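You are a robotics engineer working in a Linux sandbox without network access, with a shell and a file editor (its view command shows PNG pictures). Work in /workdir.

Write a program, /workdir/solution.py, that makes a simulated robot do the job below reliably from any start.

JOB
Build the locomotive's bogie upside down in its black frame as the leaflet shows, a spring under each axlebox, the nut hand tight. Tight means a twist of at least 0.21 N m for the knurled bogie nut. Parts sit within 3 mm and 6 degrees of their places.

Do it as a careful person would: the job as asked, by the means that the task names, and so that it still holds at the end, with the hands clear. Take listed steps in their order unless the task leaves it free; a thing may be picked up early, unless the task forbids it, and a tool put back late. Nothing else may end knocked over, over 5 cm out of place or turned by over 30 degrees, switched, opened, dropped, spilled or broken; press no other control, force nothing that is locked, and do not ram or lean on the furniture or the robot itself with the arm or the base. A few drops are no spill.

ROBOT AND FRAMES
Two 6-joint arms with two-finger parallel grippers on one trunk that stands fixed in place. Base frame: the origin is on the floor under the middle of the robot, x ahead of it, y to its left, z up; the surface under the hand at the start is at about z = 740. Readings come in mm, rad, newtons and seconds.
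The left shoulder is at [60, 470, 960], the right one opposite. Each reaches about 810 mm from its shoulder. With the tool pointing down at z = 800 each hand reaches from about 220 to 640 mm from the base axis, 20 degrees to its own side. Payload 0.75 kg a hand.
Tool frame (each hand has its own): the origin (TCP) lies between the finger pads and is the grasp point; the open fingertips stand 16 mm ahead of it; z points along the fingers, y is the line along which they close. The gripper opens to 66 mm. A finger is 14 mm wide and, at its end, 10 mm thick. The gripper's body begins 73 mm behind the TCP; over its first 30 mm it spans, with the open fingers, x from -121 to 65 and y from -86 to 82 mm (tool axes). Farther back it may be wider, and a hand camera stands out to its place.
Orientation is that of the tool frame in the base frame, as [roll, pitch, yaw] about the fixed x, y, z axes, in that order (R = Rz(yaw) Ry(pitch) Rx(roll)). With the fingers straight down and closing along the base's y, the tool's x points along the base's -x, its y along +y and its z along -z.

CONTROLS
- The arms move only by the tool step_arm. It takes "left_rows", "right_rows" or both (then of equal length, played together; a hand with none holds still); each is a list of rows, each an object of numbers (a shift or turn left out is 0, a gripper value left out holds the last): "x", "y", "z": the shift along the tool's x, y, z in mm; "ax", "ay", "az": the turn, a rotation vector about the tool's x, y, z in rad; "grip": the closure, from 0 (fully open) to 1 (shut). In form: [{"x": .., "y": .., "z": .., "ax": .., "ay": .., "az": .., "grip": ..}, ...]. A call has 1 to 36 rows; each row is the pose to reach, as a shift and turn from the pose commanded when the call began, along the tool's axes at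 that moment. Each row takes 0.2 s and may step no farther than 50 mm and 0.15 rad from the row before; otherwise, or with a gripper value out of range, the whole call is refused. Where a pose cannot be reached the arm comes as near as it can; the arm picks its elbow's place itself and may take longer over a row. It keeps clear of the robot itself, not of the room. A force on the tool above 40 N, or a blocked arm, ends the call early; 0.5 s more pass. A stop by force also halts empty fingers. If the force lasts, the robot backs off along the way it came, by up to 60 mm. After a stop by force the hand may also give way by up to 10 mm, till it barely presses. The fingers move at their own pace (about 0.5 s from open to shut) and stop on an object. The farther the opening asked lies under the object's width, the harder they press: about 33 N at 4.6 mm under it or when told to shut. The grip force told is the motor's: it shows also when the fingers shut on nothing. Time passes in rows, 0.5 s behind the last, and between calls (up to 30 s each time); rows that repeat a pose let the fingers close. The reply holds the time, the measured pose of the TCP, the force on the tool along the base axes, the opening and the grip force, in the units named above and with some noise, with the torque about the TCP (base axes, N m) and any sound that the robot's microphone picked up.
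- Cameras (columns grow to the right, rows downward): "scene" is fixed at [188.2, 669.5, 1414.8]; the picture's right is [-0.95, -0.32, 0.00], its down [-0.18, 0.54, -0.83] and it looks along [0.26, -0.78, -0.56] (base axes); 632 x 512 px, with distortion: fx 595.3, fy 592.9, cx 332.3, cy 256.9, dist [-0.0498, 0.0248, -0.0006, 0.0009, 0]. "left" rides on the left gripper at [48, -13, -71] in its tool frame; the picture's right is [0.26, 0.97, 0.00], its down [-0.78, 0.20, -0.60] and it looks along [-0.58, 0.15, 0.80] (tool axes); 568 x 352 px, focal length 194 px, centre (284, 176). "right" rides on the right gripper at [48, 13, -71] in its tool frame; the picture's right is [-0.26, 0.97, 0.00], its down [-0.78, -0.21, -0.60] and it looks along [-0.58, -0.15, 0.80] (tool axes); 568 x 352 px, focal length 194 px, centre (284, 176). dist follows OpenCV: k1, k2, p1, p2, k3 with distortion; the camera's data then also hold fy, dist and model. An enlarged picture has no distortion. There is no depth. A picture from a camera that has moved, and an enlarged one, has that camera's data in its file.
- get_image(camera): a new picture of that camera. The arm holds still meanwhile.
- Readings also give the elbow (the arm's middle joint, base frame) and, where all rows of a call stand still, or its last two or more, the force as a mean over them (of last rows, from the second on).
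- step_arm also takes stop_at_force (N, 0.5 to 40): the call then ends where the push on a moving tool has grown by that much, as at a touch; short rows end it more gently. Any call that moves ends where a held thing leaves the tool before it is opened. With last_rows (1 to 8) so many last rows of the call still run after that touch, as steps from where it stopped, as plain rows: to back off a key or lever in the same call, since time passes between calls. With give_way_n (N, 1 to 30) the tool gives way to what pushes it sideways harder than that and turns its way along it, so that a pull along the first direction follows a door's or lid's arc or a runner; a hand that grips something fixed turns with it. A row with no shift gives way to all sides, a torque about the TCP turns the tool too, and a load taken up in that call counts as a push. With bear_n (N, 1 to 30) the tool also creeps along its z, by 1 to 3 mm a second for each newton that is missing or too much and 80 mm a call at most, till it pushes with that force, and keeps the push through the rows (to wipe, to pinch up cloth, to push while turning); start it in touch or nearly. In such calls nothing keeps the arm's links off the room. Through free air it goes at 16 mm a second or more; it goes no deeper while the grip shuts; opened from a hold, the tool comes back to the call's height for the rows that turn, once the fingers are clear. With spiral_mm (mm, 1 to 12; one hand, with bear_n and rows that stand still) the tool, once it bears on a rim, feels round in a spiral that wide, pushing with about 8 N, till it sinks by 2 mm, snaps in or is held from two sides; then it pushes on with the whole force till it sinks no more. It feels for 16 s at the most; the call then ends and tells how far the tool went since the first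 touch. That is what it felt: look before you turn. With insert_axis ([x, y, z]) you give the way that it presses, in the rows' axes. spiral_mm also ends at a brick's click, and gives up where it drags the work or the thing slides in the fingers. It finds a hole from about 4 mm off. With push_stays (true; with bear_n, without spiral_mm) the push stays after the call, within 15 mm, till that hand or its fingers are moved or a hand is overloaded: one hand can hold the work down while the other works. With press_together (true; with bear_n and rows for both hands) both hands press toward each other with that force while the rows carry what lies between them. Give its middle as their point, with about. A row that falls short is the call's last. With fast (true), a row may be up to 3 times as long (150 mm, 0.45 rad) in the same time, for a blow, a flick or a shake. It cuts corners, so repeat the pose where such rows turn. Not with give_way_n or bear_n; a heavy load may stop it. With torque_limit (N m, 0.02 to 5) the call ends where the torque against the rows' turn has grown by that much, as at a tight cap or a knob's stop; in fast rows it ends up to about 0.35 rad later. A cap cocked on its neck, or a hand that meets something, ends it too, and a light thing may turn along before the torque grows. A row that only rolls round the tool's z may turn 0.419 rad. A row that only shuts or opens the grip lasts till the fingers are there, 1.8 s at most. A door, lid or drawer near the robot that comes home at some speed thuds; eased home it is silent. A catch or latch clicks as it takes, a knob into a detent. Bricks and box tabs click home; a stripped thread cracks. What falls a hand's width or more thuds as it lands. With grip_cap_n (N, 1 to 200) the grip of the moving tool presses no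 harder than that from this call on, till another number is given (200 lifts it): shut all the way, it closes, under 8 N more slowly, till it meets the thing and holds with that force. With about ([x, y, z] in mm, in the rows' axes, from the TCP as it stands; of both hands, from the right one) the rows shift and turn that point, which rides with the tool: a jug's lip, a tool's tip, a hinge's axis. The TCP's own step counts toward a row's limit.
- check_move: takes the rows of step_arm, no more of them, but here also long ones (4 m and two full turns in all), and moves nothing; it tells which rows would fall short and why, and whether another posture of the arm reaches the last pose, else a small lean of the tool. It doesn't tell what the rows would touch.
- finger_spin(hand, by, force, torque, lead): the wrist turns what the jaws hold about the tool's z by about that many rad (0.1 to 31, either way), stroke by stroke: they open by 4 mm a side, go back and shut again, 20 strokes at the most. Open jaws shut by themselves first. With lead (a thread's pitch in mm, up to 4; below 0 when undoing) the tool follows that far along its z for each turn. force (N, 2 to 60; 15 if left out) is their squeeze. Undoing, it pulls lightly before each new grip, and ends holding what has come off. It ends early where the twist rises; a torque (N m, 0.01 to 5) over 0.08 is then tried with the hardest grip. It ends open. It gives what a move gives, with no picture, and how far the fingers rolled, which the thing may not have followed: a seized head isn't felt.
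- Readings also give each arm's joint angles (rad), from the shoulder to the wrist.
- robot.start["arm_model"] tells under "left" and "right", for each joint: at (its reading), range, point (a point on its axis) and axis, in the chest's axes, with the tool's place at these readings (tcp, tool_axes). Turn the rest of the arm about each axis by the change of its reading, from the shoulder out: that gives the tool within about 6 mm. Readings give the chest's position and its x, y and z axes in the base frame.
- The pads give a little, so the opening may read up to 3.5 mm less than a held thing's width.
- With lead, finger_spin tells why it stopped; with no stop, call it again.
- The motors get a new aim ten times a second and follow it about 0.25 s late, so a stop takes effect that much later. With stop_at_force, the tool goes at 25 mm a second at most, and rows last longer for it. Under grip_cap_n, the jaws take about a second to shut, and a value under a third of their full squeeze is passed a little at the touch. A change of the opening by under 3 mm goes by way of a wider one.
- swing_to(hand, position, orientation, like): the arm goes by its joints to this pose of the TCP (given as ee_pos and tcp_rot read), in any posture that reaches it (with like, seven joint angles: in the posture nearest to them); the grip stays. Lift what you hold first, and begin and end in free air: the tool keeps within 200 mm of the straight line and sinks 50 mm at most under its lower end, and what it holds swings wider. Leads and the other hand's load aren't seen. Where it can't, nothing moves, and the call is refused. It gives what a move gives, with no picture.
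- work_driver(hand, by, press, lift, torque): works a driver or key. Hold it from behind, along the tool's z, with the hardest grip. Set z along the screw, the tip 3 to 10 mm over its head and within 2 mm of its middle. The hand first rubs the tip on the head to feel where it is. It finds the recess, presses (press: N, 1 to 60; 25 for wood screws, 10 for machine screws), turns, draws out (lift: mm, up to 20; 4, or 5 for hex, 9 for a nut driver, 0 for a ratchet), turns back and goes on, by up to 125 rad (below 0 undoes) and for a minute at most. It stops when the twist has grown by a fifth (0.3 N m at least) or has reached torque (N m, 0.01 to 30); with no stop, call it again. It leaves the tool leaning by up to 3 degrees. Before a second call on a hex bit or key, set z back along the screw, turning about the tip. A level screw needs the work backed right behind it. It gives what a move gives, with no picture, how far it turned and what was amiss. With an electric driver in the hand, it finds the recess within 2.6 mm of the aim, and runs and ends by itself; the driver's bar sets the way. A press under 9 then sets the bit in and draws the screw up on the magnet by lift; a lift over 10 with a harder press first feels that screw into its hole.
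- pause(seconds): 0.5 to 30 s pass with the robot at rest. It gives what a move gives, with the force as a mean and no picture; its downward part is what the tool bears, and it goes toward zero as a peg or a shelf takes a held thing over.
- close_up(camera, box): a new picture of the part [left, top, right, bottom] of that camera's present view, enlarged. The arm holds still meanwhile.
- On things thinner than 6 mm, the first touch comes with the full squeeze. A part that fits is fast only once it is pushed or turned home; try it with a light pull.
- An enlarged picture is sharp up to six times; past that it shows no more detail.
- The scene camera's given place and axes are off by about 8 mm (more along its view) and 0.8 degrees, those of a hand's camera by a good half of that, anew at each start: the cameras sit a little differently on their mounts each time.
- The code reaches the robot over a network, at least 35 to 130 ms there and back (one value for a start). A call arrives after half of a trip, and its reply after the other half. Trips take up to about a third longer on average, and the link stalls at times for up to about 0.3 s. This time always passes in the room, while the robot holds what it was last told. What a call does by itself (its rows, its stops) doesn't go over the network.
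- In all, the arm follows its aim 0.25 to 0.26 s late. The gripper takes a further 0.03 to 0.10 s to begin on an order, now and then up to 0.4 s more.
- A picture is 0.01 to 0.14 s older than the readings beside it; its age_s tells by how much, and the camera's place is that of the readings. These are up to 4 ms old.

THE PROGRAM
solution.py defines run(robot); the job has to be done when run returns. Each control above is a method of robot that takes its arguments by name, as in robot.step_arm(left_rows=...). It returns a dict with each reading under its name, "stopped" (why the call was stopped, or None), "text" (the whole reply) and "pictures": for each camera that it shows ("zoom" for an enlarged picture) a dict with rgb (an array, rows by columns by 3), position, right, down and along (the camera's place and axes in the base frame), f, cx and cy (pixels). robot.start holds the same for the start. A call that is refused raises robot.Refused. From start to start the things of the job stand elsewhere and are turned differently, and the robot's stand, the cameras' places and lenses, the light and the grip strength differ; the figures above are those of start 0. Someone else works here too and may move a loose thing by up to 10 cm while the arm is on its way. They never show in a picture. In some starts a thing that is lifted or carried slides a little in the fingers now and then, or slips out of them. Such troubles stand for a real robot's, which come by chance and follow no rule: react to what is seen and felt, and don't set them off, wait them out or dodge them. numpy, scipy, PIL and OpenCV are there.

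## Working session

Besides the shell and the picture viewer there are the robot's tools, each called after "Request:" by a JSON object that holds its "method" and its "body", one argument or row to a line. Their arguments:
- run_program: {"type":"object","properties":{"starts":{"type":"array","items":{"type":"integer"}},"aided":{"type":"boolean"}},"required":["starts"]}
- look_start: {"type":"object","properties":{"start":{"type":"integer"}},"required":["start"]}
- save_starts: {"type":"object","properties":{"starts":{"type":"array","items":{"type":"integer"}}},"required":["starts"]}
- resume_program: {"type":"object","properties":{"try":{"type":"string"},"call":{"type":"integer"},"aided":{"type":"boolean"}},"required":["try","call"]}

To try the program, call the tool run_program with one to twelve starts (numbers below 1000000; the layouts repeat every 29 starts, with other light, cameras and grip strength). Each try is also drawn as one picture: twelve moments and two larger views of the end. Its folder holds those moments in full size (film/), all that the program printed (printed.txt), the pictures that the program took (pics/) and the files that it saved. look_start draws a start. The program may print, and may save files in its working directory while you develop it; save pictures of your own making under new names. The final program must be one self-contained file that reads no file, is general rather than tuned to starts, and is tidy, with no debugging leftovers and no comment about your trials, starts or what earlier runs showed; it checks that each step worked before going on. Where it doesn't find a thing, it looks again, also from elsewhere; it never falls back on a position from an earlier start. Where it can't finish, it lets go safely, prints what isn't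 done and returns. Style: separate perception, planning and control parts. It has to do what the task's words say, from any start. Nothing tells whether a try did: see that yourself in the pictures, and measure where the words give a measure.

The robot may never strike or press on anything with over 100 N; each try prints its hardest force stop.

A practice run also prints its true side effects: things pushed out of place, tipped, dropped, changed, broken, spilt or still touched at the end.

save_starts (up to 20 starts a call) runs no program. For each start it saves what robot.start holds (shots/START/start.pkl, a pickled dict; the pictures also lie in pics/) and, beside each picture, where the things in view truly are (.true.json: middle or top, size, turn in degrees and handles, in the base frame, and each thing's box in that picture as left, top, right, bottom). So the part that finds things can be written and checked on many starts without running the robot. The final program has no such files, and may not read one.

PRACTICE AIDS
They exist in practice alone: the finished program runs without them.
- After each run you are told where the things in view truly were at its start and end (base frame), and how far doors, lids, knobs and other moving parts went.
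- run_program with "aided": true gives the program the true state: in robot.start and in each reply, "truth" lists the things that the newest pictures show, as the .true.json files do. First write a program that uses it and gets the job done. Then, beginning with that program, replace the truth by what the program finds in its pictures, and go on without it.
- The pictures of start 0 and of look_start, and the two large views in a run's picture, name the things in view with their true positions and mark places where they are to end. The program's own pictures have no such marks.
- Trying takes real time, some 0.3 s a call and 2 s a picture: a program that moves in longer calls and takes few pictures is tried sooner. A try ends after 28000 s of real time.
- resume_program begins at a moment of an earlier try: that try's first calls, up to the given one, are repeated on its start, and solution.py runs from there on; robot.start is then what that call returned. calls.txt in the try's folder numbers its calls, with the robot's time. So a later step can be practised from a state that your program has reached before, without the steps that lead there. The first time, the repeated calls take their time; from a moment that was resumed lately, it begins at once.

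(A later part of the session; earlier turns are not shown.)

```bash
cd /workdir; cat src/g_arm.py; cat src/h_eyes.py
```

```text
# ======================================================================================
# Control: one arm, its gripper and its camera
# ======================================================================================

ROW_TIME, MOST_ROWS = 0.2, 36
CLEAR_PIXEL = (284, 80)
BRISK, CARRYING, STEADY, GENTLE = 170.0, 130.0, 70.0, 25.0
PLAY = vec(2.2, 13.0, 5.5, 2.5, 3.0, 3.3) / 1000
DROOP = vec(0, 0.08, 0.02, 0, 0, 0) / 1000
LOAD_DROOP, LOAD_PLAY = vec(0, 7, 1, 9, 16, 0) / 1e6, vec(0, 3.3, 0.5, 1.7, 3, 0) / 1e6
DRAG, FORCE_LIMIT = vec(0, -13.0, 24.0, 0, 0, 0), 38.0
LEAST_TURN = vec(1.0, 1.5, 3.0, 5.0, 1.5, 6.0) / 1000


class Trouble(Exception):
    """A step did not go as planned."""


class Stopped(Trouble):
    """A move was cut short."""


def camera_pose(picture):
    axes = np.array([picture["right"], picture["down"], picture["along"]]).T
    return pose(picture["position"], Rotation.from_matrix(axes).as_matrix())


class Arm:
    """Moves one tool through true poses, making up for the joints' offsets and friction."""

    def __init__(self, robot, side):
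        self.robot, self.side = robot, side
        start = robot.start
        self.chain = Chain(vec(*start["chest position"]) + start["arm_model"][side]["point"][1])
        self.offsets, self.trim = np.zeros(6), np.zeros(6)
        self.take(start)
        self.aim = self.chain.tool(self.read)
        self.nominal_mount = inverse(self.aim) @ camera_pose(start["pictures"][side])
        self.mount = self.nominal_mount
        self.sag, self.heading, self.load = vec(0, 0.033, 0.008, 0, 0, 0), np.zeros(6), 0.0
        self.picture_size = vec(*start["pictures"][side]["rgb"].shape[1::-1])
        self.lens = {key: start["pictures"][side][key] for key in ("f", "cx", "cy")}

    def take(self, reply):
        axes = Rotation.from_euler("xyz", reply[self.side + "_tcp_rot"]).as_matrix()
        self.read = self.chain.joints(pose(reply[self.side + "_ee_pos"], axes))
        self.gap = reply[self.side + "_finger_gap"]
        self.reply = reply

    @property
    def tool(self):
        return self.chain.tool(self.read + self.trim + self.offsets)

    @property
    def overloaded(self):
        return overload(self.read, self.load) > 0.15

    def stalls_on(self, tools):
        """Tells whether the shoulder would have to lift more than it can on the way through the poses."""
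        path = self.chain.joints(np.array([self.tool] + list(tools)))
        return np.maximum(-np.diff(path[:, 1]), 0) @ (overload(path[1:], self.load) > 0.15) > 0.01

    # ---- moving ----

    def play_rows(self, aims, grip=None, **options):
        """Send the aims, in as many calls as it takes."""
        for first in range(0, len(aims), MOST_ROWS):
            batch, back, rows = aims[first:first + MOST_ROWS], inverse(self.aim), []
            for aim in batch:
                step = back @ aim
                rows.append(dict(zip(("x", "y", "z", "ax", "ay", "az"), map(float, np.r_[step[:3, 3], turn_of(step)]))))
                if grip is not None:
                    rows[-1]["grip"] = float(grip)
            try:
                self.take(self.robot.step_arm(**{self.side + "_rows": rows}, **options))
            except self.robot.Refused as refusal:
                raise Stopped(f"a move was refused: {refusal}") from None
            self.aim = batch[-1]
            log("      rows", STATE["calls"], self.side, len(rows), "STOP" if self.reply["stopped"] else "", self.tool[:3, 3], self.gap)  # DEV
            short = [key for key in self.reply if "out of reach" in key]
            if self.reply["stopped"] or short:
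                self.lose_aim()
                raise Stopped(self.reply["stopped"] or short[0])

    def lose_aim(self):
        self.aim = self.chain.tool(self.read)

    def lead(self, q):
        """How far each joint's aim has to lie beyond its angle, against weight and friction."""
        lift = self.chain.rates(q)[2]
        return self.sag + (DROOP + self.load * LOAD_DROOP) * lift + self.heading * (PLAY + self.load * LOAD_PLAY * np.abs(lift))

    def drive(self, way, trust):
        """Take the joints through the angles, each with its lead.

        A joint that has next to no way to go keeps its aim. Trust is the weight that the lag
        seen at the end gets in the estimate of the sag.
        """
        aim, last, moved, aims = self.chain.joints(self.aim), self.read.copy(), np.zeros(6, bool), [self.aim]
        for index, q in enumerate(way):
            ahead = way[min(index + 2, len(way) - 1)] - last
            going = np.abs(ahead) > LEAST_TURN
            self.heading[going], last[going] = np.sign(ahead)[going], q[going]
            moved |= going
            aim = np.where(moved, q + self.lead(q), aim)
            aims += line(aims[-1], self.chain.tool(aim), 48, 0.145)
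        self.play_rows(aims[1:])
        note_lag(self, aim, moved, trust, way)  # DEV
        self.sag += trust * moved * (aim - self.read - self.lead(self.read))

    def bear(self, load):
        """Take up or hand over a weight (N) without moving."""
        aim, change = self.chain.joints(self.aim), (load - self.load) * LOAD_DROOP * self.chain.rates(self.read)[2]
        self.load = load
        if np.abs(change).max() > 0.002:
            self.play_rows([self.chain.tool(aim + share * change) for share in (0.5, 1)])

    def follow(self, tools, speed=STEADY, trust=0.8):
        """Go through the poses, easing in and out, and slowing at corners and where the joints' drag
        would be read as a blow."""
        path = np.vstack([self.read, self.chain.joints(np.array(tools)) - self.trim - self.offsets])
        here = [self.chain.tool(q) for q in path]
        steps = np.array([difference(b, a) for a, b in zip(here, here[1:])])
        lengths, angles = np.linalg.norm(steps[:, :3], axis=1), np.linalg.norm(steps[:, 3:], axis=1)
        bends = np.r_[0, np.linalg.norm(np.diff(steps[:, :3] / np.maximum(lengths, 3)[:, None], axis=0), axis=1)]
        drag = np.abs(np.diff(path, axis=0) @ DRAG) * leverage(path[1:]) * (1 + 0.1 * self.load)
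        spare = np.maximum(FORCE_LIMIT - false_force(path[1:], self.load), 5)
        times = np.max([lengths / speed, angles / min(0.6, speed / 200), drag / spare], 0)
        clock = np.cumsum(np.r_[0, times + bends * speed / 600 + 1e-6])
        count = math.ceil(clock[-1] / ROW_TIME)
        moments = np.arange(1, count + 1) / count * clock[-1]
        moments = np.r_[moments[0] / 8, moments[:-1], moments[-1] - moments[0] / 4, moments[-1]]
        self.drive(np.array([np.interp(moments, clock, column) for column in path.T]).T, trust)

    def go_straight(self, goal, speed=STEADY, trust=0.8):
        self.follow([self.chain.within_reach(tool) for tool in line(self.tool, goal)], speed, trust)

    def creep(self, shift, trust=0.45):
        """Shift the tool by a few millimetres with three joints only, so that the others stay stuck."""
        rates = self.chain.rates(self.read)
        lifter = 2 if self.overloaded else 1
        used = max(([0, lifter, 4], [0, lifter, 3]), key=lambda used: abs(np.linalg.det(rates[:, used])))
        rates, step = rates[:, used], np.zeros(6)
        step[used] = np.linalg.solve(rates.T @ rates + 100 * np.eye(3), rates.T @ shift)
        count = max(2, math.ceil(norm(shift) / GENTLE / ROW_TIME))
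        self.drive([self.read + step * k / count for k in range(1, count + 1)], trust)

    def ease(self, point, aside=0.7, above=0.9, stride=4.0, rounds=10):
        """Creep to the point, to within so much aside and above, or till something bars the way down.

        Tells how far above the point the tool has ended.
        """
        stalls = 0
        for _ in range(rounds):
            start, sag = self.tool[:3, 3], self.sag.copy()
            way = point - start
            if norm(way[:2]) < aside and -2 * above < -way[2] < above or stalls == 2:
                break
            way[2] = np.clip(way[2], -stride, stride) if not -2 * above < -way[2] < above else 0
            self.creep(way)
            barred = way[2] < -0.8 and start[2] - self.tool[2, 3] < -0.25 * way[2]
            stalls = stalls + 1 if barred else 0
            if barred and way[2] < -2:
                self.sag = sag
            log("    ease", way, point - self.tool[:3, 3], self.reply[self.side + "_force"], stalls)  # DEV
        return self.tool[2, 3] - point[2]

    def heave(self, height):
        """Creep straight up, pulling the harder the longer the tool stays down."""
        goal, aim = self.tool[:3, 3] + height * EZ, self.chain.joints(self.aim)
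        self.heading[1:3] = -0.6 if self.overloaded else -1, -1
        aim[1:3] = (self.read + self.lead(self.read))[1:3]
        self.play_rows([self.chain.tool(aim)] * 2)
        for _ in range(10):
            way = goal - self.tool[:3, 3]
            if way[2] < 2:
                return
            self.creep(np.clip(way, -5, 5), trust=0.9)
            log("    heave", goal - self.tool[:3, 3], self.reply[self.side + "_force"])  # DEV
        raise Trouble("the part does not come up")

    def roll(self, angle, step=0.4, **options):
        """Turn the last joint alone."""
        count = 1 + int(abs(angle) / step)
        self.play_rows([self.aim @ pose(rotation=rot_z(angle * k / count)) for k in range(1, count + 1)], **options)

    def open_to(self, gap):
        self.play_rows([self.aim] * 2, grip=np.clip(1 - gap / OPENING, 0, 1))

    # ---- looking ----

    def camera_at(self, tool):
        return tool @ self.mount

    def facing(self, target, axes, distance, pixel=CLEAR_PIXEL):
        """The tool pose with these axes whose camera has the target at that pixel and distance."""
        ray = unit(vec(pixel[0] - self.lens["cx"], pixel[1] - self.lens["cy"], self.lens["f"]))
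        return pose(target - axes @ apply(self.mount, distance * ray), axes)

    def look(self, around=None, magnification=6.0):
        """A picture; if points are given, enlarged to hold them, by magnification at the most."""
        if around is None:
            picture = self.robot.get_image(camera=self.side)["pictures"][self.side]
        else:
            local = apply(inverse(self.camera_at(self.tool)), np.atleast_2d(around))
            pixels = vec(self.lens["cx"], self.lens["cy"]) + self.lens["f"] * local[:, :2] / np.maximum(local[:, 2:], 20)
            pixels = np.clip(pixels, 0, self.picture_size)
            half = self.picture_size / 2 * np.clip((np.ptp(pixels, axis=0) / self.picture_size).max(), 1 / magnification, 1)
            middle = np.clip((pixels.min(0) + pixels.max(0)) / 2, half, self.picture_size - half)
            box = [float(v) for v in np.r_[middle - half, middle + half]]
            picture = self.robot.close_up(camera=self.side, box=box)["pictures"]["zoom"]
        shown = self.chain.joints(camera_pose(picture) @ inverse(self.nominal_mount))
        self.trim = shown - self.read
        view = View(picture, None)
        view.joints, view.gap, view.side = shown, self.gap, self.side
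        self.orient(view)
        keep_view(view, picture)  # DEV
        return view

    def orient(self, view):
        """Give the view its camera's pose and the fingers that screen it, by the present calibration."""
        view.tool = self.chain.tool(view.joints + self.offsets)
        view.camera = self.camera_at(view.tool)
        view.screens = [(fingers(round(view.gap)), view.tool, 0.8)]

# ======================================================================================
# Control: getting to know the hands and the table
# ======================================================================================

def varied(arm, tools, count):
    """So many of the poses, as unlike in their joints as can be, in an order that is quick to visit."""
    joints = arm.chain.joints(np.array(tools)) * vec(2, 3, 2, 2, 2, 0.8)
    chosen = [int(np.argmin(np.linalg.norm(joints - np.median(joints, 0), axis=1)))]
    while len(chosen) < min(count, len(tools)):
        chosen.append(int(np.linalg.norm(joints[:, None] - joints[chosen], axis=2).min(1).argmax()))
    return [tools[index] for index in sorted(chosen, key=lambda index: joints[index, 5])]


def parking(arm):
    return pose((320, arm.chain.shoulder[1], 1020), pointing())


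VIEWING_LEANS = [(0, 0)] + [(lean, aside) for lean in (12, 24, 36, 46) for aside in (-60, -30, 0, 30, 60)] + [
    (12, aside) for aside in (120, 180, 240)]


class Bench:
    """The two arms and what they know of the table."""

    def __init__(self, robot):
        self.robot = robot
        self.left, self.right = Arm(robot, "left"), Arm(robot, "right")
        self.calibration = Calibration([self.left, self.right])
        self.overviews, self.stock, self.move = [], None, None

    def soar(self, arm, goal):
        """Go to a pose high above everything on the table."""
        arm.follow(arm.chain.sweep(arm.tool, goal), BRISK)

    def park(self, arm):
        if self.stock:
            self.cross(arm, parking(arm))
        else:
            self.soar(arm, parking(arm))

    def find_board(self, arm):
        side = np.sign(arm.chain.shoulder[1])
        for x, y, z, yaw, lean in ((330, 70, 1040, 0, 15), (330, 180, 1080, -35, 25), (380, 20, 1000, -20, 0)):
            self.soar(arm, pose((x, side * y, z), pointing(side * rad(yaw), rad(lean), side * rad(yaw))))
            view = arm.look()
            guess = spot_board(view)
            fit = fit_board(view, guess.pose, rough=True)
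            log("board", arm.side, guess.score, fit.score, fit.count, fit.pose[:3, 3])  # DEV
            if guess.score > 0.3 and fit.score > 0.5 and fit.count > 170:
                return view, fit
        raise Trouble("the parts board was not found")

    def calibrate(self, arm):
        """Look at the board from many postures, and at the fingertips."""
        calibration = self.calibration
        view, fit = self.find_board(arm)
        calibration.add(arm, view, fit, "board")
        calibration.solve()
        centre = flat_pose(*calibration.things["board"])[:3, 3]
        tools = [arm.facing(centre, pointing(rad(yaw), rad(lean), arm.chain.bearing(centre) + rad(aside)), distance)
                 for yaw in range(0, 360, 30) for lean in (0, 15, 30, 42) for aside in (-35, 0, 35)
                 for distance in (270, 340)]
        tools = [tool for tool in tools if arm.chain.slack(tool) > 0.03 and tool[2, 3] > TABLE + 165
                 and 290 < tool[0, 3] < centre[0] + 40 and abs(arm.chain.joints(tool)[5]) < 2.3]
        seen_fingers = False
        for index, tool in enumerate(varied(arm, tools, 8)):
            self.soar(arm, tool)
            view = arm.look()
            self.overviews.append((arm, view))
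            fit = fit_board(view, flat_pose(*calibration.things["board"]), rough=True)
            log("  view", fit.score, fit.count, view.joints)  # DEV
            if fit.score > 0.5 and fit.count > 120:
                calibration.add(arm, view, fit, "board")
            if index > 1 and not seen_fingers:
                views = [arm.look(apply(arm.tool, (PAD_X, side * 36, 12)), 4) for side in (1, -1)]
                fit = fit_fingers(views)
                log("  fingers", fit.score)  # DEV
                seen_fingers = fit.score > 0.8
                if seen_fingers:
                    calibration.add(arm, views[0], fit)
            misfits = calibration.solve()
        log(misfits, calibration.values * np.r_[[57.3] * 6, 1, 1, 1, [57.3] * 3], calibration.things)  # DEV

    def get_to_know(self):
        """Calibrate both arms, map the table and find the parts."""
        for arm, other in ((self.left, self.right), (self.right, self.left)):
            self.park(other)
            self.calibrate(arm)
        for arm, view in self.overviews:
            arm.orient(view)
        views, self.overviews = [view for _, view in reversed(self.overviews)], []
        self.stock = Stock(Ground(flat_pose(*self.calibration.things["board"]), views))
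        for view in views:
            self.stock.add_large(view.screened([]), views)
        self.search(self.stock.missing, None)

    # ---- getting about ----

    def cross(self, arm, goal):
        """Take the hand, and what it holds, over everything to the goal; after a stop, higher and more slowly."""
        move = self.move if self.move and self.move.arm is arm else None
        room = self.stock.room(move and move.part)
        load = move and apply(inverse(move.grasp), move.part.kind.shape.vertices)
        for stops in range(5):
            try:
                way = room.route(arm.chain, arm.tool, goal, arm.gap, load, 25 * stops)
                if move and (arm.stalls_on(way) or stops and overload(arm.read, arm.load) > -0.6):
                    for stage in room.hoisting(arm.chain, arm.tool, arm.gap, load, arm.load):
                        arm.follow(stage, CARRYING / 2 / (1 + stops / 2), trust=0)
                        log("  hoist", arm.tool[:3, 3], arm.read, overload(arm.read, arm.load), arm.reply[arm.side + "_force"])  # DEV
                    way = room.route(arm.chain, arm.tool, goal, arm.gap, load, 25 * stops)
                return arm.follow(way, (CARRYING if move else BRISK) / (1 + stops))
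            except Stopped:
                pass
            finally:
                if move:
                    self.feel_hold(move)
        raise Trouble("the arm was stopped on its way")

    def feel_hold(self, move):
        """Note where the carried part now is, provided that the fingers still hold it."""
        move.part.pose = move.arm.tool @ inverse(move.grasp)
        if not move.is_held():
            raise Trouble(f"the {move.part.kind.name} has left the fingers")

    def travel(self, arm, goal):
        """Cross to the goal when the other hand has made way."""
        other = self.left if arm is self.right else self.right
        if norm(other.tool[:3, 3] - parking(other)[:3, 3]) > 30:
            self.park(other)
        self.cross(arm, goal)

    def viewpoint(self, arm, target, distance, without=None, shunned=(), upright=0.0):
        """A tool pose with a steep, free view of the target, if any, and not from the shunned places."""
        room, outward = self.stock.room(without, self.move and self.move.part), arm.chain.bearing(target)
        tools = np.array([arm.facing(target, pointing(rad(yaw), rad(lean), outward + rad(aside)), distance)
                          for yaw in range(0, 360, 20) for lean, aside in VIEWING_LEANS])
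        costs = posture_cost(arm.chain, tools)
        tools, costs = tools[np.isfinite(costs)], costs[np.isfinite(costs)]
        if not len(tools):
            return None
        cameras = tools @ arm.mount
        sights = unit(cameras[:, :3, 3] - target)
        rays = (target + circle(4, 4))[:, None, None] + sights[:, None] * np.arange(6, 150, 3)[:, None]
        costs = 0.1 * costs + np.arccos(sights[:, 2]) + 2 * (rays[..., 2] < at(room.tops, rays)).any(2).mean(0)
        costs += upright * np.abs(cameras[:, 0, 0]) + 0.1 * np.abs(arm.chain.joints(tools) - arm.read).max(1)
        for eye in shunned:
            costs += np.maximum(1 - np.linalg.norm(sights - unit(eye - target), axis=1) / 0.45, 0)
        costs += np.where(room.lack(tools, arm.gap) < 0, 0, np.inf)
        return tools[costs.argmin()] if np.isfinite(costs.min()) else None

    def face(self, arms, target, distance, **wishes):
        """Bring the first of the arms that can see the target to where it does."""
        for arm, farther in itertools.product(arms, (0, 50, 110)):
            tool = self.viewpoint(arm, target, distance + farther, **wishes)
            if tool is not None:
                self.travel(arm, tool)
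                return arm
        return None

    def arms_for(self, point):
        return sorted((self.left, self.right), key=lambda arm: norm(point - arm.chain.shoulder) + 90 * (arm is self.left))

    # ---- searching ----

    def scan(self, arms, target, distance, shunned):
        """Look over a stretch of the table for the parts that are missing."""
        stock = self.stock
        arm = self.face(arms, target, distance, shunned=shunned, upright=0.5)
        if arm:
            if arm.gap > 25:
                arm.open_to(14)
            if set(stock.missing()) & set(LARGE):
                stock.add_large(arm.look())
            view = arm.look(target + distance / 330 * corners((-95, -140, 0), (95, 140, 0)))
            shunned.append(view.eye)
            for kind in stock.missing():
                for spot in stock.spots(kind, view) if kind in SMALL else ():
                    if kind in stock.missing():
                        fit = recognise(kind, arm.look(spot + corners((-25, -25, 0), (25, 25, 0))), spot, stock.ground, stock.bodies())
                        log("  spot", kind.name, spot, fit.score, fit.pose[:3, 3])  # DEV
                        note_fit(STATE["view"], kind, fit)  # DEV
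                        stock.note(kind, fit)

    def clear_up_doubts(self):
        """Look from near by at the spots that may be missing parts."""
        stock, checked = self.stock, []
        doubts, stock.doubts = sorted(stock.doubts, key=lambda doubt: -doubt.margin), []
        for doubt in doubts:
            known = [part.middle for part in stock.parts + [other for other in checked if other.kind is doubt.kind]]
            if doubt.kind in stock.missing() and all(norm(doubt.middle - point) > 11 for point in known) and len(checked) < 6:
                checked.append(doubt)
                arm = self.face(self.arms_for(doubt.middle), doubt.middle, 170)
                if arm:
                    fit = stock.refit(doubt, arm.look(doubt.surroundings))
                    log("  doubt", doubt.kind.name, doubt.middle, doubt.score, fit.score)  # DEV
                    note_fit(STATE["view"], doubt.kind, fit)  # DEV
                    stock.note(doubt.kind, fit)
        stock.doubts = []

    def search(self, wanted, near):
        """Scan about the point, if one is given, and then the whole table twice, while wanted() holds."""
        board = self.stock.ground.board
        rounds = [[(apply(board, (x * way, y, 5)), 330) for y, way in rows for x in columns] for rows, columns in (
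            (((-50, 1), (-290, -1), (190, 1)), (-130, 0, 130)), (((250, -1), (70, 1), (-170, -1), (-390, 1)), (-170, -60, 60, 160)))]
        if near is not None:
            near = vec(*near[:2], TABLE + 5)
            rounds = [[(near, 300)], [(near + shift, 330) for shift in circle(1, 4) * (110, 130, 0)]] + [
                sorted(stations, key=lambda station: norm(station[0] - near)) for stations in rounds]
        shunned = []
        for index, stations in enumerate(rounds):
            earlier = list(shunned)
            for target, distance in stations:
                if wanted():
                    seen_from = list(earlier) * (index > 0)
                    self.scan(self.arms_for(target), target, distance, seen_from)
                    shunned += seen_from[-1:]
            self.clear_up_doubts()
        log("stock", [(part.kind.name, part.middle, round(part.score, 2)) for part in self.stock.loose()], [k.name for k in self.stock.missing()])  # DEV
```

```bash
cd /workdir; cat src/d_stock.py; cat dev/devlib.py; cat dev/build.py; cat dev/t_plan.py
```

```text
# ======================================================================================
# Perception: keeping track of the parts
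# ======================================================================================

SURE = {FRAME: 0.55, WHEEL_SET: 0.45, KEEP_PLATE: 0.55, SPRING: 0.69, AXLEBOX: 0.62, WASHER: 0.74, NUT: 0.66}
DOUBTFUL = 0.45
FRAME_NEARBY = spread((8, 8, 3), (0.012, 0.012, 0.08))


def turned_spread(axes, shift, angle):
    """Like spread, with the deviations given along the axes."""
    both = np.kron(np.eye(2), axes[:3, :3])
    return both @ spread(shift, angle) @ both.T


class Stock:
    """The parts as last seen, and the spots that may be parts."""

    def __init__(self, ground):
        self.ground, self.parts, self.doubts = ground, [], []

    def of(self, kind):
        return [part for part in self.parts if part.kind is kind]

    @property
    def frame(self):
        return self.of(FRAME)[0]

    def loose(self):
        return [part for part in self.parts if part.seat is None and part.kind is not FRAME]

    def missing(self):
        return [kind for kind in (*LARGE, WASHER, NUT, AXLEBOX, SPRING) if len(self.of(kind)) < kind.count]

    def room(self, *without):
        return Room(self.ground, [part.body for part in self.parts if part not in without])

    def bodies(self, *without):
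        return self.room(*without).bodies + [(RIM, self.ground.board)]

    def move_frame(self, place):
        self.frame.pose = place
        for part in self.parts:
            if part.seat:
                part.pose = place @ part.seat.pose

    def note(self, kind, fit):
        """Take a fit for a part if it is good and no better one stands in its place, else for a doubt."""
        part = Part(kind, fit)
        rivals = [other for other in self.parts if other.kind.shape.distance([apply(inverse(other.pose), part.middle)])[0] < 2.5]
        if fit.score < DOUBTFUL or any(other.kind in LARGE or other.seat or other.margin >= part.margin for other in rivals):
            return
        if part.margin < 0:
            self.doubts.append(part)
        else:
            self.parts = [other for other in self.parts if other not in rivals] + [part]

    def add_large(self, view, more_views=()):
        """Note the large parts that the view shows; the other views tell how high a wheel set lies."""
        for kind in LARGE:
            if kind in self.missing():
                explained = silhouettes(view, own_fingers(view) + [part.body for part in self.parts], 4)
                for fit in find_large(kind, view, self.ground, explained):
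                    if kind in self.missing() and all(norm(part.middle - fit.pose[:3, 3]) > 45 for part in self.of(kind)):
                        if kind is WHEEL_SET and more_views:
                            fit.pose = self.triangulate(fit.pose, view.eye, more_views)
                        self.parts.append(Part(kind, fit))

    def triangulate(self, place, eye, views):
        """The pose of a wheel set that suits all the views best."""
        views = [view.screened(self.room().bodies) for view in views if view.sees(place[None, :3, 3], 40)[0]]
        fits = [fit_edges(WHEEL_SET.shape, start, views[::1 + len(views) // 6], ANY_POSE, (5, 3, 2, 2))
                for start in self.ground.wheel_set_rests(place, eye)]
        log("large", [(round(fit.score, 2), fit.pose[:3, 3] - place[:3, 3]) for fit in fits])  # DEV
        return max(fits, key=lambda fit: fit.score).pose

    def spots(self, kind, view):
        """Where the view shows what may be another part of the kind."""
        margin = 2 * view.scale_at(view.on_level(view.size / 2, TABLE))
        return spots_of(kind, view, self.ground, silhouettes(view, self.bodies() + own_fingers(view), margin))

    def refit(self, part, view):
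        """The fit of a loose part near where it was last seen."""
        if part.kind in SMALL:
            return recognise(part.kind, view, part.middle, self.ground, self.bodies(part), part.pose)
        view, shape = view.screened(self.room(part).bodies), part.kind.shape
        starts = (part.pose, slide_search(shape, part.pose, view, 20 * view.scale_at(part.middle)).pose)
        starts = [fit_edges(shape, start, [view], spread((15, 15, 4), 0.15), (14, 10, 7)).pose for start in starts]
        return max((fit_lying(part.kind, start, view, self.ground) for start in starts), key=lambda fit: fit.score)

    def hunt_frame(self, view):
        """The fit of the frame after it has been moved."""
        frame = self.frame
        guesses = [flat_pose(*frame.middle[:2] + (x, y), yaw_of(frame.pose) + yaw)
                   for x in (-70, 0, 70) for y in (-70, 0, 70) for yaw in np.radians(np.arange(-84, 85, 8))]
        guesses = [guess for guess in guesses if view.sees(guess[None, :3, 3] + 30 * EZ, 20)[0]] or [frame.pose]
        fits, before = [], frame.pose
        for slid in best_slides(FRAME.shape, guesses, view.screened([part.body for part in self.loose()]), 42, 4):
            self.move_frame(self.ground.lay(FRAME, slid.pose, view.eye))
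            fits.append(self.refit_frame([view]))
        self.move_frame(before)
        return max(fits, key=lambda fit: fit.score * (fit.count > 300))

    def refit_frame(self, views):
        """The fit of the frame near where it was last seen; the first view is a wide one."""
        frame = self.frame
        views = [view.screened([part.body for part in self.loose()]) for view in views]
        riders = [part for part in self.parts if part.seat and part.kind is not SPRING]
        wide = views[0].screened([part.body for part in riders])
        expected = flat_pose(*frame.middle[:2], yaw_of(frame.pose))
        fit = fit_edges(FRAME.shape, frame.pose, [wide], FRAME_NEARBY, (7, 5, 3, 2), expected)
        if fit.score < SURE[FRAME] + 0.1:
            slid = slide_search(FRAME.shape, frame.pose, wide, 25 * wide.scale_at(frame.middle)).pose
            fit = max(fit, fit_edges(FRAME.shape, slid, [wide], FRAME_NEARBY, (14, 10, 7, 5, 3, 2), expected), key=lambda fit: fit.score)
        whole = Group([(FRAME.shape, np.eye(4))] + [(part.kind.shape, part.seat.pose) for part in riders])
        fit.pose = fit_edges(whole, fit.pose, views, FRAME_NEARBY, (4, 3, 3), expected).pose
        return fit

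    def fit_seated(self, part, view):
        """The fit of a part near where it should sit."""
        view = view.screened(self.room(part).bodies)
        fit = fit_edges(part.kind.shape, part.pose, [view], spread(3, 0.1), (10, 7, 5, 3, 3, 2))
        fit.pose = aligned(part.kind, fit.pose, part.pose)
        return fit


def fit_held(kind, view, grasp):
    """The fit of the part between the fingers, where it may have slid or swung from the planned grasp."""
    expected = view.tool @ inverse(grasp)
    scale = view.scale_at(expected[:3, 3])
    reaches = [max(2, round(reach * min(scale, 6))) for reach in (2.5, 1.8, 1.2, 0.8, 0.5, 0.4)]
    if kind is SPRING:
        best = fit_edges(kind.shape, expected, [view], turned_spread(view.tool, (1.0, 0.4, 0.3), 0.01), reaches)
        best.pose = aligned(kind, best.pose, expected)
        return best
    prior = turned_spread(view.tool, (3, 0.4, 3), (0.02, 0.25, 0.02))
    best = fit_edges(kind.shape, expected, [view], prior, reaches)
    if best.score < 0.7:
        for x, z, angle in ((4, 0, 0), (-4, 0, 0), (0, 5, 0), (0, -5, 0), (0, 0, 0.3), (0, 0, -0.3), (0, 3, 0.6), (0, 3, -0.6)):
            start = nudged(expected, np.r_[view.tool[:3, :3] @ (x, 0, z), angle * view.tool[:3, 1]])
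            fit = fit_edges(kind.shape, start, [view], prior, reaches, expected)
            best = fit if fit.score > best.score + 0.04 else best
    best.pose = aligned(kind, best.pose, expected)
    return best

import pickle, time, os, sys
np.set_printoptions(precision=2, suppress=True, linewidth=250)
TAG, STATE = [""], dict(n=0, calls=0, truth=[], fits=0)
cpu = lambda: round(time.process_time(), 1)
def log(*a):
    a = [round(float(x), 2) if isinstance(x, (float, np.floating)) else x for x in a]
    with open("log.txt", "a") as f: print(*a, file=f)
def keep_view(view, picture):
    STATE["n"] += 1; view.n = STATE["n"]; STATE["view"] = view
    with open("views%02d.pks" % (STATE["n"] // 60), "ab") as f:
        pickle.dump(dict(n=view.n, picture={**picture, "rgb": cv2.imencode(".png", picture["rgb"])[1]}, camera=view.camera, tool=view.tool, joints=view.joints, gap=view.gap, side=view.side), f)
    log("    view", view.n, "f %.0f" % view.f)
def note_lag(arm, aim, moved, trust, way):
    with open("lags.pks", "ab") as f: pickle.dump((arm.side, STATE["calls"], arm.read.copy(), aim, moved, arm.heading.copy(), arm.load, trust, len(way), arm.reply[arm.side + "_force"]), f)
def note_fit(view, kind, fit):
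    with open("fits.pks", "ab") as f: pickle.dump((view.n, kind.name, fit.pose, fit.score, [(getattr(s, "label", None), p) for s, p, _ in view.screens]), f)
for _k in LARGE + SMALL: _k.shape.label = _k.name
NAMES = {'bogie frame': 'frame', 'bogie spring': 'spring', 'bronze axlebox': 'axlebox', 'wheel set': 'wheel set', 'keep plate': 'keep plate', 'thick washer': 'washer', 'knurled bogie nut': 'nut'}
def truth_near(part, job):
    T = STATE["truth"]
    if "board" not in STATE: return ""
    M = job.stock.ground.board @ inverse(flat_pose(*STATE["board"][:2], 0))
    c = [(apply(M, t["centre"]), t) for t in T if NAMES.get(t["name"]) == part.kind.name]
    if not c: return ""
    p, t = min(c, key=lambda e: norm(e[0] - part.middle))
    out = "true %s tilt %s" % (p, t["tilt"])
    F = [t for t in T if t["name"] == "bogie frame"]
    if F and norm(vec(*t['centre'])[:2] - F[0]['centre'][:2]) < 110: out += " in frame %s" % apply(inverse(flat_pose(*F[0]["centre"][:2], rad(F[0]["yaw"]))), t["centre"])
    return out
def truth_held(part, job, view, fit):
    if "board" not in STATE: return ""
    M = job.stock.ground.board @ inverse(flat_pose(*STATE["board"][:2], 0))
    c = [(apply(M, t["centre"]), t) for t in STATE["truth"] if NAMES.get(t["name"]) == part.kind.name]
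    if not c: return ""
    p, t = min(c, key=lambda e: norm(e[0] - part.middle))
    return "true-fit %s tilt %s/%.0f" % ((p - fit.pose[:3, 3]) @ view.tool[:3, :3], t["tilt"], np.degrees(part.kind.rest_of(fit.pose)[2]))
class _P(pickle.Pickler):
    def persistent_id(self, o):
        if isinstance(o, Kind): return ("kind", o.name)
        if isinstance(o, Spy): return ("robot", 0)
        if type(o) is type and o.__name__ in ("Job", "Arm", "Chain", "Stock", "Ground", "Part", "Seat", "Move", "Planner", "Calibration") : return ("class", o.__name__)
def load_job(path, robot=None):
    class U(pickle.Unpickler):
        def persistent_load(self, pid):
            return robot if pid[0] == "robot" else globals()[pid[1]] if pid[0] == "class" else [k for k in LARGE + SMALL if k.name == pid[1]][0]
    import gzip
    return U(gzip.open(path, "rb")).load()
def checkpoint(job, tag=""):
    import gzip
    with gzip.open("job_%04d%s.pk" % (STATE["calls"], tag), "wb", compresslevel=1) as f: _P(f).dump(job)
class Spy:
    def __init__(self, robot): self.robot, self.start, self.Refused = robot, robot.start, robot.Refused; self.note(robot.start)
    def note(self, r):
        if r.get("truth"):
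            STATE["truth"] = r["truth"]
            for t in r["truth"]:
                if t["name"] in NAMES or "parts board" in t["name"]: STATE.setdefault("all", {})[t["name"], tuple(np.round(np.array(t["centre"]) / 3))] = t
            for t in r["truth"]:
                if t["name"] == "bogie parts board": STATE["board"] = t["centre"]
        r.pop("truth", None)
    def __getattr__(self, name):
        def call(**k):
            STATE["calls"] += 1
            r = getattr(self.robot, name)(**k); self.note(r)
            odd = {key: r[key] for key in r if not key.startswith(("left_", "right_", "chest")) and key not in ("text", "stopped", "time_s", "pictures", "taken") and "joints allow" not in key and "times; it" not in key and "stops so far" not in key and "stopped in" not in key}
            if odd or r["stopped"]: log("  !!", STATE["calls"], name, r["stopped"] and r["stopped"][:75], odd)
            return r
        return call
RESUME = None  #R
def resumed(robot):
    spy = Spy(robot)
    if RESUME: job = load_job(RESUME, spy); STATE["calls"] = int(os.path.basename(RESUME)[4:8])
    else: job = Job(spy)
    for a in (job.left, job.right):
        if not hasattr(a, "load"): a.load = 0.0; a.sag -= DROOP * a.chain.rates(a.read)[2]
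    job.robot = job.left.robot = job.right.robot = spy
    return job
"""python3 dev/build.py [final | EXPERIMENT.py]"""
import glob,sys,re
arg=sys.argv[1] if len(sys.argv)>1 else None
text=''.join(open(f).read()+'\n' for f in sorted(glob.glob('/workdir/src/*.py')))
if arg=='final':
    text=''.join(l for l in text.splitlines(True) if not l.rstrip().endswith('# DEV'))
    text=re.sub(r'\n{4,}','\n\n\n',text).rstrip()+'\n'
else:
    text=text.replace('job = Job(robot)','job = resumed(robot)')
    text+=open('/workdir/dev/devlib.py').read()
    for arg in sys.argv[1:]:
        if arg.endswith('.pk'): text=text.replace('RESUME = None  #R','RESUME = %r'%glob.glob('/workdir/runs/'+arg.replace('_','_start',1))[0])
        else: text+='\n'+open(arg).read()
compile(text,'solution.py','exec')
open('/workdir/solution.py','w').write(text); print(len(text.splitlines()),'lines')
exec(open('/workdir/dev/env.py').read())
import time,sys,gzip
def topmap(S,part=None,half=170,k=1.0):
    c=part.middle if part else vec(470,0,0); n=int(2*half*k); im=np.full((n,n,3),200,np.uint8)
    px=lambda p: np.round(np.c_[(c[1]-p[:,1])*k+n/2,(c[0]-p[:,0])*k+n/2]).astype(np.int32)
    u,v=np.meshgrid(np.arange(n),np.arange(n)); G=np.dstack([c[0]-(v-n/2)/k,c[1]-(u-n/2)/k])
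    im[~at(S.ground.open,G)]=(120,120,160); im[S.ground.beyond_board(G)<0]=(110,160,130)
    for sh,pl in [(FIXTURES,S.ground.board)]+[p.body for p in S.parts]:
        for h in sh.hulls: cv2.fillConvexPoly(im,cv2.convexHull(px(apply(pl,h))),(255,0,0) if part and pl is part.pose else (60,60,60))
    return im
if __name__=='__main__':
  for n in map(int,sys.argv[1:]):
    j=load_job('/workdir/dev/stock%d.pk'%n); S=j.stock; j.planner=Planner(S,j.left,j.right); j.search=lambda *a:None
    out=[]; T0=time.time(); L=log; log=lambda *a:None; nm=0
    for si,seat in enumerate(seats_in_order()):
        if not any(p.kind is seat.kind for p in S.loose()): continue
        for k in range(7):
            t=time.time()
            try: m=j.choose(seat)
            except Trouble as e:
                p=[p for p in S.loose() if p.kind is seat.kind][0]
                out.append('[%s %s %.0fs]'%(seat.kind.name,np.round(p.middle),time.time()-t))
                pickle.dump(None,open('/tmp/x','wb'))
                with gzip.open('/tmp/fail_%d_%d.pk'%(n,si),'wb',compresslevel=1) as f: j.search=None; _P(f).dump((j,seat,p)); j.search=lambda *a:None
                p.seat=seat; S.move_frame(S.frame.pose); break
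            ln=np.degrees(lean_of(np.array([m.pick,m.goal@m.grasp]))); nm+=1
            if m.cost>3.2 or m.part.kind is not seat.kind or k>1: out.append('%s%s(%d,%d)%s c%.1f l%d/%d w%d;'%(m.arm.side[0].upper(),m.part.kind.name[:2],*m.start[:2,3],'' if m.seat else '>(%d,%d)'%tuple(m.goal[:2,3])+'S'*m.askew,m.cost,*ln,m.width))
            if m.seat: m.part.seat=seat; S.move_frame(S.frame.pose); break
            m.part.pose=levelled(m.part.kind,m.goal); m.part.pose=raised(m.part.pose,-S.ground.float_of(*m.part.body))
        else: out.append('[LOOP]')
    print(n,'%.0fs'%(time.time()-T0),nm,'moves',' '.join(out),flush=True)
```

```bash
cd /workdir; cat src/f_room.py; cat src/e_kin.py; cat dev/sub.py; cat dev/lg.py
```

```text
# ======================================================================================
# Planning: room for the hand
# ======================================================================================

FAR = 10.0
HAND_BOXES = [((-120, -28, -150), (-56, 28, -92)), ((-56, -14, -140), (-30, 14, -116)), ((26, -24, -102), (67, 24, -72)),
              ((-29, -84, -115), (29, 84, -74)), ((-40, -40, -215), (32, 40, -115))]


def skin_of(low, high, spacing):
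    """Points all over the faces of a box."""
    axes = [np.linspace(a, b, 2 + int((b - a) / spacing)) for a, b in zip(low, high)]
    points = np.stack(np.meshgrid(*axes), -1).reshape(-1, 3)
    return points[(np.isclose(points, low) | np.isclose(points, high)).any(1)]


def hand_skin():
    """Points on the shut hand; for each, the way it goes as the hand opens and the extra room it needs."""
    pad = [skin_of((-7, 0, z), (7, 10, z), 4.9) for z in (16, 12, 8, 3, -3, -9, -16, -24, -34)]
    pad = [ring[(np.abs(ring[:, 0]) > 6) | (np.abs(ring[:, 1] - 5) > 4)] for ring in pad]
    blade = [skin_of((x0, y0, z), (x1, y1, z), 16) for z, x0, x1, y0, y1 in (
        (-8, -10, 13.5, 2.4, 12.6), (-16, -12.7, 15, 3.2, 16.3), (-24, -15.6, 16.7, 4, 19.9), (-32, -18.5, 18.2, 4.9, 23.5),
        (-40, -21.3, 19.8, 5.7, 27), (-50, -25, 28, 6.5, 32), (-62, -27, 24, 6.5, 32))]
    groups = [(np.vstack(points) * (1, side, 1), side, room) for points, room in ((pad, 0), (blade, -2)) for side in (1, -1)]
    for low, high in HAND_BOXES:
        fine, coarse = skin_of(low, high, 14), skin_of(low, high, 26)
        groups.append((np.vstack([fine[fine[:, 2] > -80], coarse[(coarse[:, 2] <= -80) & (coarse[:, 2] > low[2])]]), 0, 3))
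    return tuple(np.concatenate(column) for column in zip(*[
        (points, np.full(len(points), side), np.full(len(points), room)) for points, side, room in groups]))


SKIN, SKIN_SIDE, SKIN_ROOM = hand_skin()
FINGER_SKIN, BODY_SKIN = np.flatnonzero(SKIN_SIDE), np.flatnonzero(SKIN_SIDE == 0)
OUTERMOST = np.r_[np.flatnonzero((SKIN[:, 2] == TIP) & (np.abs(SKIN[:, 0]) > 6) & (np.abs(np.abs(SKIN[:, 1]) - 5) > 4)),
                  BODY_SKIN[ConvexHull(SKIN[BODY_SKIN]).vertices]]


def hand_points(tools, gaps, which=slice(None)):
    """The skin of the hand at each of the poses and openings, as [pose, point, axis]."""
    spread_by = (tools[:, :3, 1] * np.reshape(gaps, (-1, 1)) / 2)[:, None] * SKIN_SIDE[which, None]
    return SKIN[which] @ tools[:, :3, :3].transpose(0, 2, 1) + tools[:, None, :3, 3] + spread_by


@functools.lru_cache(maxsize=None)
def field_of(shape):
    """The distances from the shape, up to FAR, on a grid: its corner, its cell and its values."""
    cell, low = 0.75 if shape.radius < 30 else 1.5, shape.low - FAR
    values = np.full(((shape.high + FAR - low) / cell).astype(int) + 3, FAR, np.float32)
    for hull, planes in zip(shape.hulls, shape.planes):
        block = tuple(slice(int(a / cell), int(b / cell) + 2) for a, b in zip(hull.min(0) - shape.low, hull.max(0) + FAR - low))
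        x, y, z = (axis * cell + corner for axis, corner in zip(np.ogrid[block], low))
        height = functools.reduce(np.maximum, (a * x + b * y + c * z + d for a, b, c, d in planes))
        values[block] = np.minimum(values[block], height)
    return low, cell, values


def raised(tools, height):
    tools = np.array(tools)
    tools[..., 2, 3] += height
    return tools


def backed(tools, distance):
    return tools @ pose(-distance * EZ)


class Room:
    """The ground and the bodies (shape, pose) that the hand has to keep clear of."""

    TRAVEL_MARGIN, TRAVEL_SLOPE, TRAVEL_FLOOR = 16.0, 0.7, TABLE + 100

    def __init__(self, ground, bodies):
        self.ground, self.bodies = ground, [(FIXTURES, ground.board)] + bodies

    def with_body(self, shape, place):
        return Room(self.ground, self.bodies[1:] + [(shape, place)])

    def distances(self, points):
        """Each point's distance from the bodies, the board's sides and the clutter, up to FAR."""
        gaps = np.minimum(points[:, 2] - at(self.ground.canopy, points), FAR)
        low = np.flatnonzero(points[:, 2] < TABLE + BOARD_HEIGHT)
        gaps[low] = np.minimum(gaps[low], self.ground.beyond_board(points[low]))
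        low = np.flatnonzero(points[:, 2] < at(self.skyline, points))
        x, y, z = points[low].T
        for shape, place in self.bodies:
            box = apply(place, shape.box_corners)
            (x0, y0, _), (x1, y1, z1) = box.min(0) - FAR, box.max(0) + FAR
            near = low[(x > x0) & (x < x1) & (y > y0) & (y < y1) & (z < z1)]
            if len(near):
                corner, cell, values = field_of(shape)
                cells = (apply(inverse(place), points[near]) - corner) / cell
                gaps[near] = np.minimum(gaps[near], map_coordinates(values, cells.T, order=1, cval=FAR))
        return gaps

    def clearance(self, tools, gaps, which=slice(None)):
        """How far the hand stays from everything but the ground under it, for each pose and opening."""
        points = hand_points(tools, gaps, which)
        return (self.distances(points.reshape(-1, 3)).reshape(len(tools), -1) - SKIN_ROOM[which]).min(1)

    def height(self, tools, gaps):
        """How high the hand stands over the table or the board."""
        points = hand_points(tools, gaps, OUTERMOST)
        return (points[..., 2] - self.ground.level(points) - SKIN_ROOM[OUTERMOST]).min(1)

    def tops(self):
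        """A map of the bodies' heights (zero where there is none)."""
        tops = np.zeros(GRID.shape[:2], np.float32)
        hulls = [apply(place, hull) for shape, place in self.bodies for hull in shape.hulls]
        for hull in sorted(hulls, key=lambda hull: hull[:, 2].max()):
            cells = ((hull[:, 1::-1] - GRID_LOW[::-1]) / CELL).round().astype(np.int32)
            cv2.fillConvexPoly(tops, cv2.convexHull(cells), float(hull[:, 2].max()))
        return tops

    def skyline(self):
        """A map of the height above which no body is near."""
        return cv2.dilate(self.tops, np.ones((round(2 * FAR / CELL) + 1,) * 2)) + FAR

    def ceiling(self):
        """A map of the least height to travel at."""
        tops = np.maximum(np.maximum(self.tops, self.ground.canopy), TABLE + 28).astype(np.float32)
        return cv2.dilate(tops, disc(self.TRAVEL_MARGIN / CELL)) + self.TRAVEL_MARGIN

    def free(self):
        """A map of the distance to the nearest thing or edge."""
        bare = self.ground.open & (self.tops == 0) & (np.abs(self.ground.outside) > CELL)
        return cv2.distanceTransform(bare.astype(np.uint8), cv2.DIST_L2, 3) * CELL

    def lack(self, tools, gap, load=None, floor=0.0):
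        """By how much each pose is too low to travel at; load holds points in the tool's axes."""
        points = hand_points(tools, gap)
        if load is not None:
            points = np.concatenate([points, load @ tools[:, :3, :3].transpose(0, 2, 1) + tools[:, None, :3, 3]], 1)
        return (np.maximum(at(self.ceiling, points), np.reshape(floor, (-1, 1))) - points[..., 2]).max(1)

    def route(self, chain, start, goal, gap, load=None, higher=0.0):
        """Poses from the start up, over all that stands in the way or may have been put there, and down to the goal."""
        way = np.array([start] + chain.sweep(start, goal))
        along = np.cumsum(np.r_[0, np.linalg.norm(np.diff(way[:, :2, 3], axis=0), axis=1)])
        lifted, floor = way, (self.TRAVEL_FLOOR + higher) * (np.minimum(along, along[-1] - along) > 30)
        for _ in range(2):
            least = lifted[:, 2, 3] + self.lack(lifted, gap, load, floor)
            heights = (least - self.TRAVEL_SLOPE * np.abs(along[:, None] - along)).max(1)
            heights = np.maximum(heights, lifted[:, 2, 3])
            lifted = np.array([chain.within_reach(tool) for tool in raised(way, heights - way[:, 2, 3])])
        return line(start, lifted[0]) + list(lifted[1:]) + line(lifted[-1], goal)

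    def hoisting(self, chain, start, gap, load, weight):
        """Stages of poses that bring in a load which is too heavy for the shoulder where it is.

        The elbow lifts it and the wrist tucks it under the forearm; only then does the shoulder
        rise and the elbow bend. These two never work against each other, which would read as a blow.
        """
        first, best = chain.joints(start), None
        most_lift = max(first[2] - CRANK - 0.22, 0)
        for lift in np.unique(np.minimum(np.arange(0, 0.6, 0.08), most_lift)):
            wrists = [backed(chain.tool(q), HAND)[:3, 3] for q in (first, first - lift * np.eye(6)[2])]
            lifted = chain.joints(shifted(start, wrists[1] - wrists[0]))
            for swivel, bend, roll in itertools.product((0, -0.5, 0.5, -0.9, 0.9), (1.0, 1.5, 1.85, 2.12), (0, -0.7, 0.7)):
                tucked = np.r_[lifted[:3], swivel, max(bend, lifted[4]), np.clip(lifted[5] + roll, -2.8, 2.8)]
                cost = 10 * max(overload(tucked, weight), 0) + leverage(tucked) + 0.3 * np.abs(tucked - lifted).sum()
                if best is None or cost < best[0]:
                    tools = np.array([chain.tool(q) for q in np.linspace(lifted, tucked, 7)])
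                    cost += max(self.lack(tools, gap, load).max(), 0) ** 2 / 30
                    if best is None or cost < best[0]:
                        best = cost, lifted, tucked
        _, lifted, tucked = best
        risen = tucked - vec(0, 0.33, 0.04, 0, 0, 0)
        stations = [first, lifted, tucked, risen, risen + vec(0, 0.02, 0.45, 0, -0.3, 0)]
        return [[chain.tool(q) for q in np.linspace(a, b, 13)[1:]] for a, b in zip(stations, stations[1:])]

# ======================================================================================
# Planning: the arm's kinematics
# ======================================================================================

UPPER_ARM, FOREARM, HAND, OPENING = vec(60.0, 0.0, 300.0), 300.0, 199.7, 66.0
CRANK = math.atan2(UPPER_ARM[0], UPPER_ARM[2])
JOINT_LOW = vec(-2.9, -1.55, 0.50, -2.4, 0.28, -2.9)
JOINT_HIGH = vec(2.9, 1.19, 2.75, 2.4, 2.12, 2.9)
LINK_WEIGHTS, SHOULDER_LIFT = (19.8, 10.9, 3.3), 10.3


def pointing(yaw=0.0, lean=0.0, bearing=0.0):
    """Tool axes with the fingers down, turned by yaw, their tips swung out by lean toward bearing."""
    return turn(lean * vec(math.sin(bearing), -math.cos(bearing), 0)) @ rot_z(yaw) @ np.diag([-1.0, 1.0, -1.0])


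class Chain:
    """The six joints of one arm, from the shoulder out."""

    def __init__(self, shoulder):
        self.shoulder = np.asarray(shoulder, float)

    def tool(self, q):
        upper = rot_z(q[0]) @ rot_y(q[1])
        fore = upper @ rot_y(q[2])
        hand = fore @ rot_z(q[3]) @ rot_y(q[4]) @ rot_z(q[5])
        return pose(self.shoulder + upper @ UPPER_ARM + FOREARM * fore[:, 2] + HAND * hand[:, 2], hand)

    def rates(self, q):
        """How the tool's position changes with each joint, as [axis, joint]."""
        here = self.tool(q)[:3, 3]
        return np.array([self.tool(q + 1e-4 * axis)[:3, 3] - here for axis in np.eye(6)]).T / 1e-4

    def joints(self, tools):
        """The elbow-up joint angles for one tool pose or a stack of them."""
        x, y, z = np.moveaxis(tools[..., :3, 3] - HAND * tools[..., :3, 2] - self.shoulder, -1, 0)
        upper = norm(UPPER_ARM)
        bend = np.arccos(np.clip((x * x + y * y + z * z - upper ** 2 - FOREARM ** 2) / (2 * upper * FOREARM), -1, 1))
        waist = np.arctan2(y, x)
        rise = np.arctan2(np.hypot(x, y), z) - np.arctan2(FOREARM * np.sin(bend), upper + FOREARM * np.cos(bend))
        cw, sw, cp, sp = np.cos(waist), np.sin(waist), np.cos(rise + bend), np.sin(rise + bend)
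        fore = np.stack([np.stack(axis, -1) for axis in ((cw * cp, sw * cp, -sp), (-sw, cw, 0 * sw),
                                                         (cw * sp, sw * sp, cp))], -2)
        m = fore @ tools[..., :3, :3]
        return np.stack([waist, rise - CRANK, bend + CRANK, np.arctan2(m[..., 1, 2], m[..., 0, 2]),
                         np.arccos(np.clip(m[..., 2, 2], -1, 1)), np.arctan2(m[..., 2, 1], -m[..., 2, 0])], -1)

    def slack(self, tools):
        """How far the joints stay from their limits (below zero: out of reach)."""
        q = self.joints(tools)
        return np.minimum(q - JOINT_LOW, JOINT_HIGH - q).min(-1)

    def bearing(self, point):
        return math.atan2(point[1] - self.shoulder[1], point[0] - self.shoulder[0])

    def within_reach(self, tool):
        """The pose drawn in toward the shoulder as far as the elbow needs."""
        inward = -rot_z(self.bearing(tool[:3, 3]))[:, 0]
        for _ in range(60):
            if self.joints(tool)[2] > JOINT_LOW[2]:
                break
            tool = shifted(tool, 2 * inward)
        return tool

    def sweep(self, a, b):
        """Tool poses from a to b with all joints turning evenly, never sagging under the line."""
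        qa, qb = self.joints(a), self.joints(b)
        count = 1 + int(max(norm(b[:3, 3] - a[:3, 3]) / 12, np.abs(qb - qa).max() / 0.06))
        tools = []
        for share in np.arange(1, count + 1) / count:
            tool = self.tool(qa + share * (qb - qa))
            level = shifted(tool, EZ * (a[2, 3] + share * (b[2, 3] - a[2, 3]) - tool[2, 3]))
            tools.append(level if self.slack(level) > -0.05 else tool)
        return tools


def leverage(q):
    """How much a stretched elbow magnifies the joints' friction in the force that is read."""
    return 1 / np.sin(np.clip(q[..., 2] - CRANK, 0.2, HALF / 2))


def levers(q):
    """How far the upper arm, the forearm and the hand each reach out from the shoulder's axis."""
    pitch, swivel, bend = q[..., 1] + q[..., 2], q[..., 3], q[..., 4]
    return (norm(UPPER_ARM) * np.sin(q[..., 1] + CRANK), FOREARM * np.sin(pitch),
            HAND * (np.cos(bend) * np.sin(pitch) + np.sin(bend) * np.cos(swivel) * np.cos(pitch)))


def false_force(q, weight):
    """The force (N) that friction may show in a slow move through free air."""
    return 3 + (4.5 + 0.45 * weight + 0.027 * sum(levers(q)[1:])) * leverage(q)


def overload(q, weight):
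    """By how much (N m) the arm and its load weigh more than the shoulder lifts with ease."""
    return sum((share + weight) * lever for share, lever in zip(LINK_WEIGHTS, levers(q))) / 1000 - SHOULDER_LIFT


def line(a, b, step=6.0, swing_step=0.05):
    """Poses along the straight way from a to b."""
    way = difference(b, a)
    count = 1 + int(max(norm(way[:3]) / step, norm(way[3:]) / swing_step))
    return [nudged(a, way * k / count) for k in range(1, count + 1)]
def sub(path,a,b):
    path='/workdir/src/'+path+'.py'; s=open(path).read(); assert s.count(a)==1,(path,a,s.count(a)); open(path,'w').write(s.replace(a,b))
def between(path,a,b,new):
    path='/workdir/src/'+path+'.py'; s=open(path).read(); assert s.count(a)==1,(path,a,s.count(a)); i=s.index(a); j=s.index(b,i+len(a)) if b else len(s); open(path,'w').write(s[:i]+new+s[j:])
"""lg.py RUN_START regex [from_regex] [count] : filtered, compacted log"""
import sys,re,glob
d=sorted(glob.glob('/workdir/runs/%s'%sys.argv[1].replace('_','_start')))[0]
L=[l.rstrip() for l in open(d+'/log.txt') if 'joints allow' not in l and "'taken'" not in l and 'times; it' not in l]
if len(sys.argv)>3 and sys.argv[3]:
    a=sys.argv[3].split('#'); hits=[i for i,l in enumerate(L) if re.search(a[0],l)]; L=L[hits[int(a[1]) if len(a)>1 else 0]:]
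n=0; last=None
for l in L:
    if re.search(sys.argv[2],l):
        l=re.sub(r'(\d+\.\d)\d+(?=[\s\]])',lambda m:m.group(0) if abs(float(m.group(0)))<1 else m.group(1),l); l=re.sub(r'(?<=\S) +',' ',l).replace('[ ','[').replace(' ]',']').replace('array','')
        if l!=last: print(l[:300]); n+=1
        last=l
        if n>=(int(sys.argv[4]) if len(sys.argv)>4 else 60): break
```

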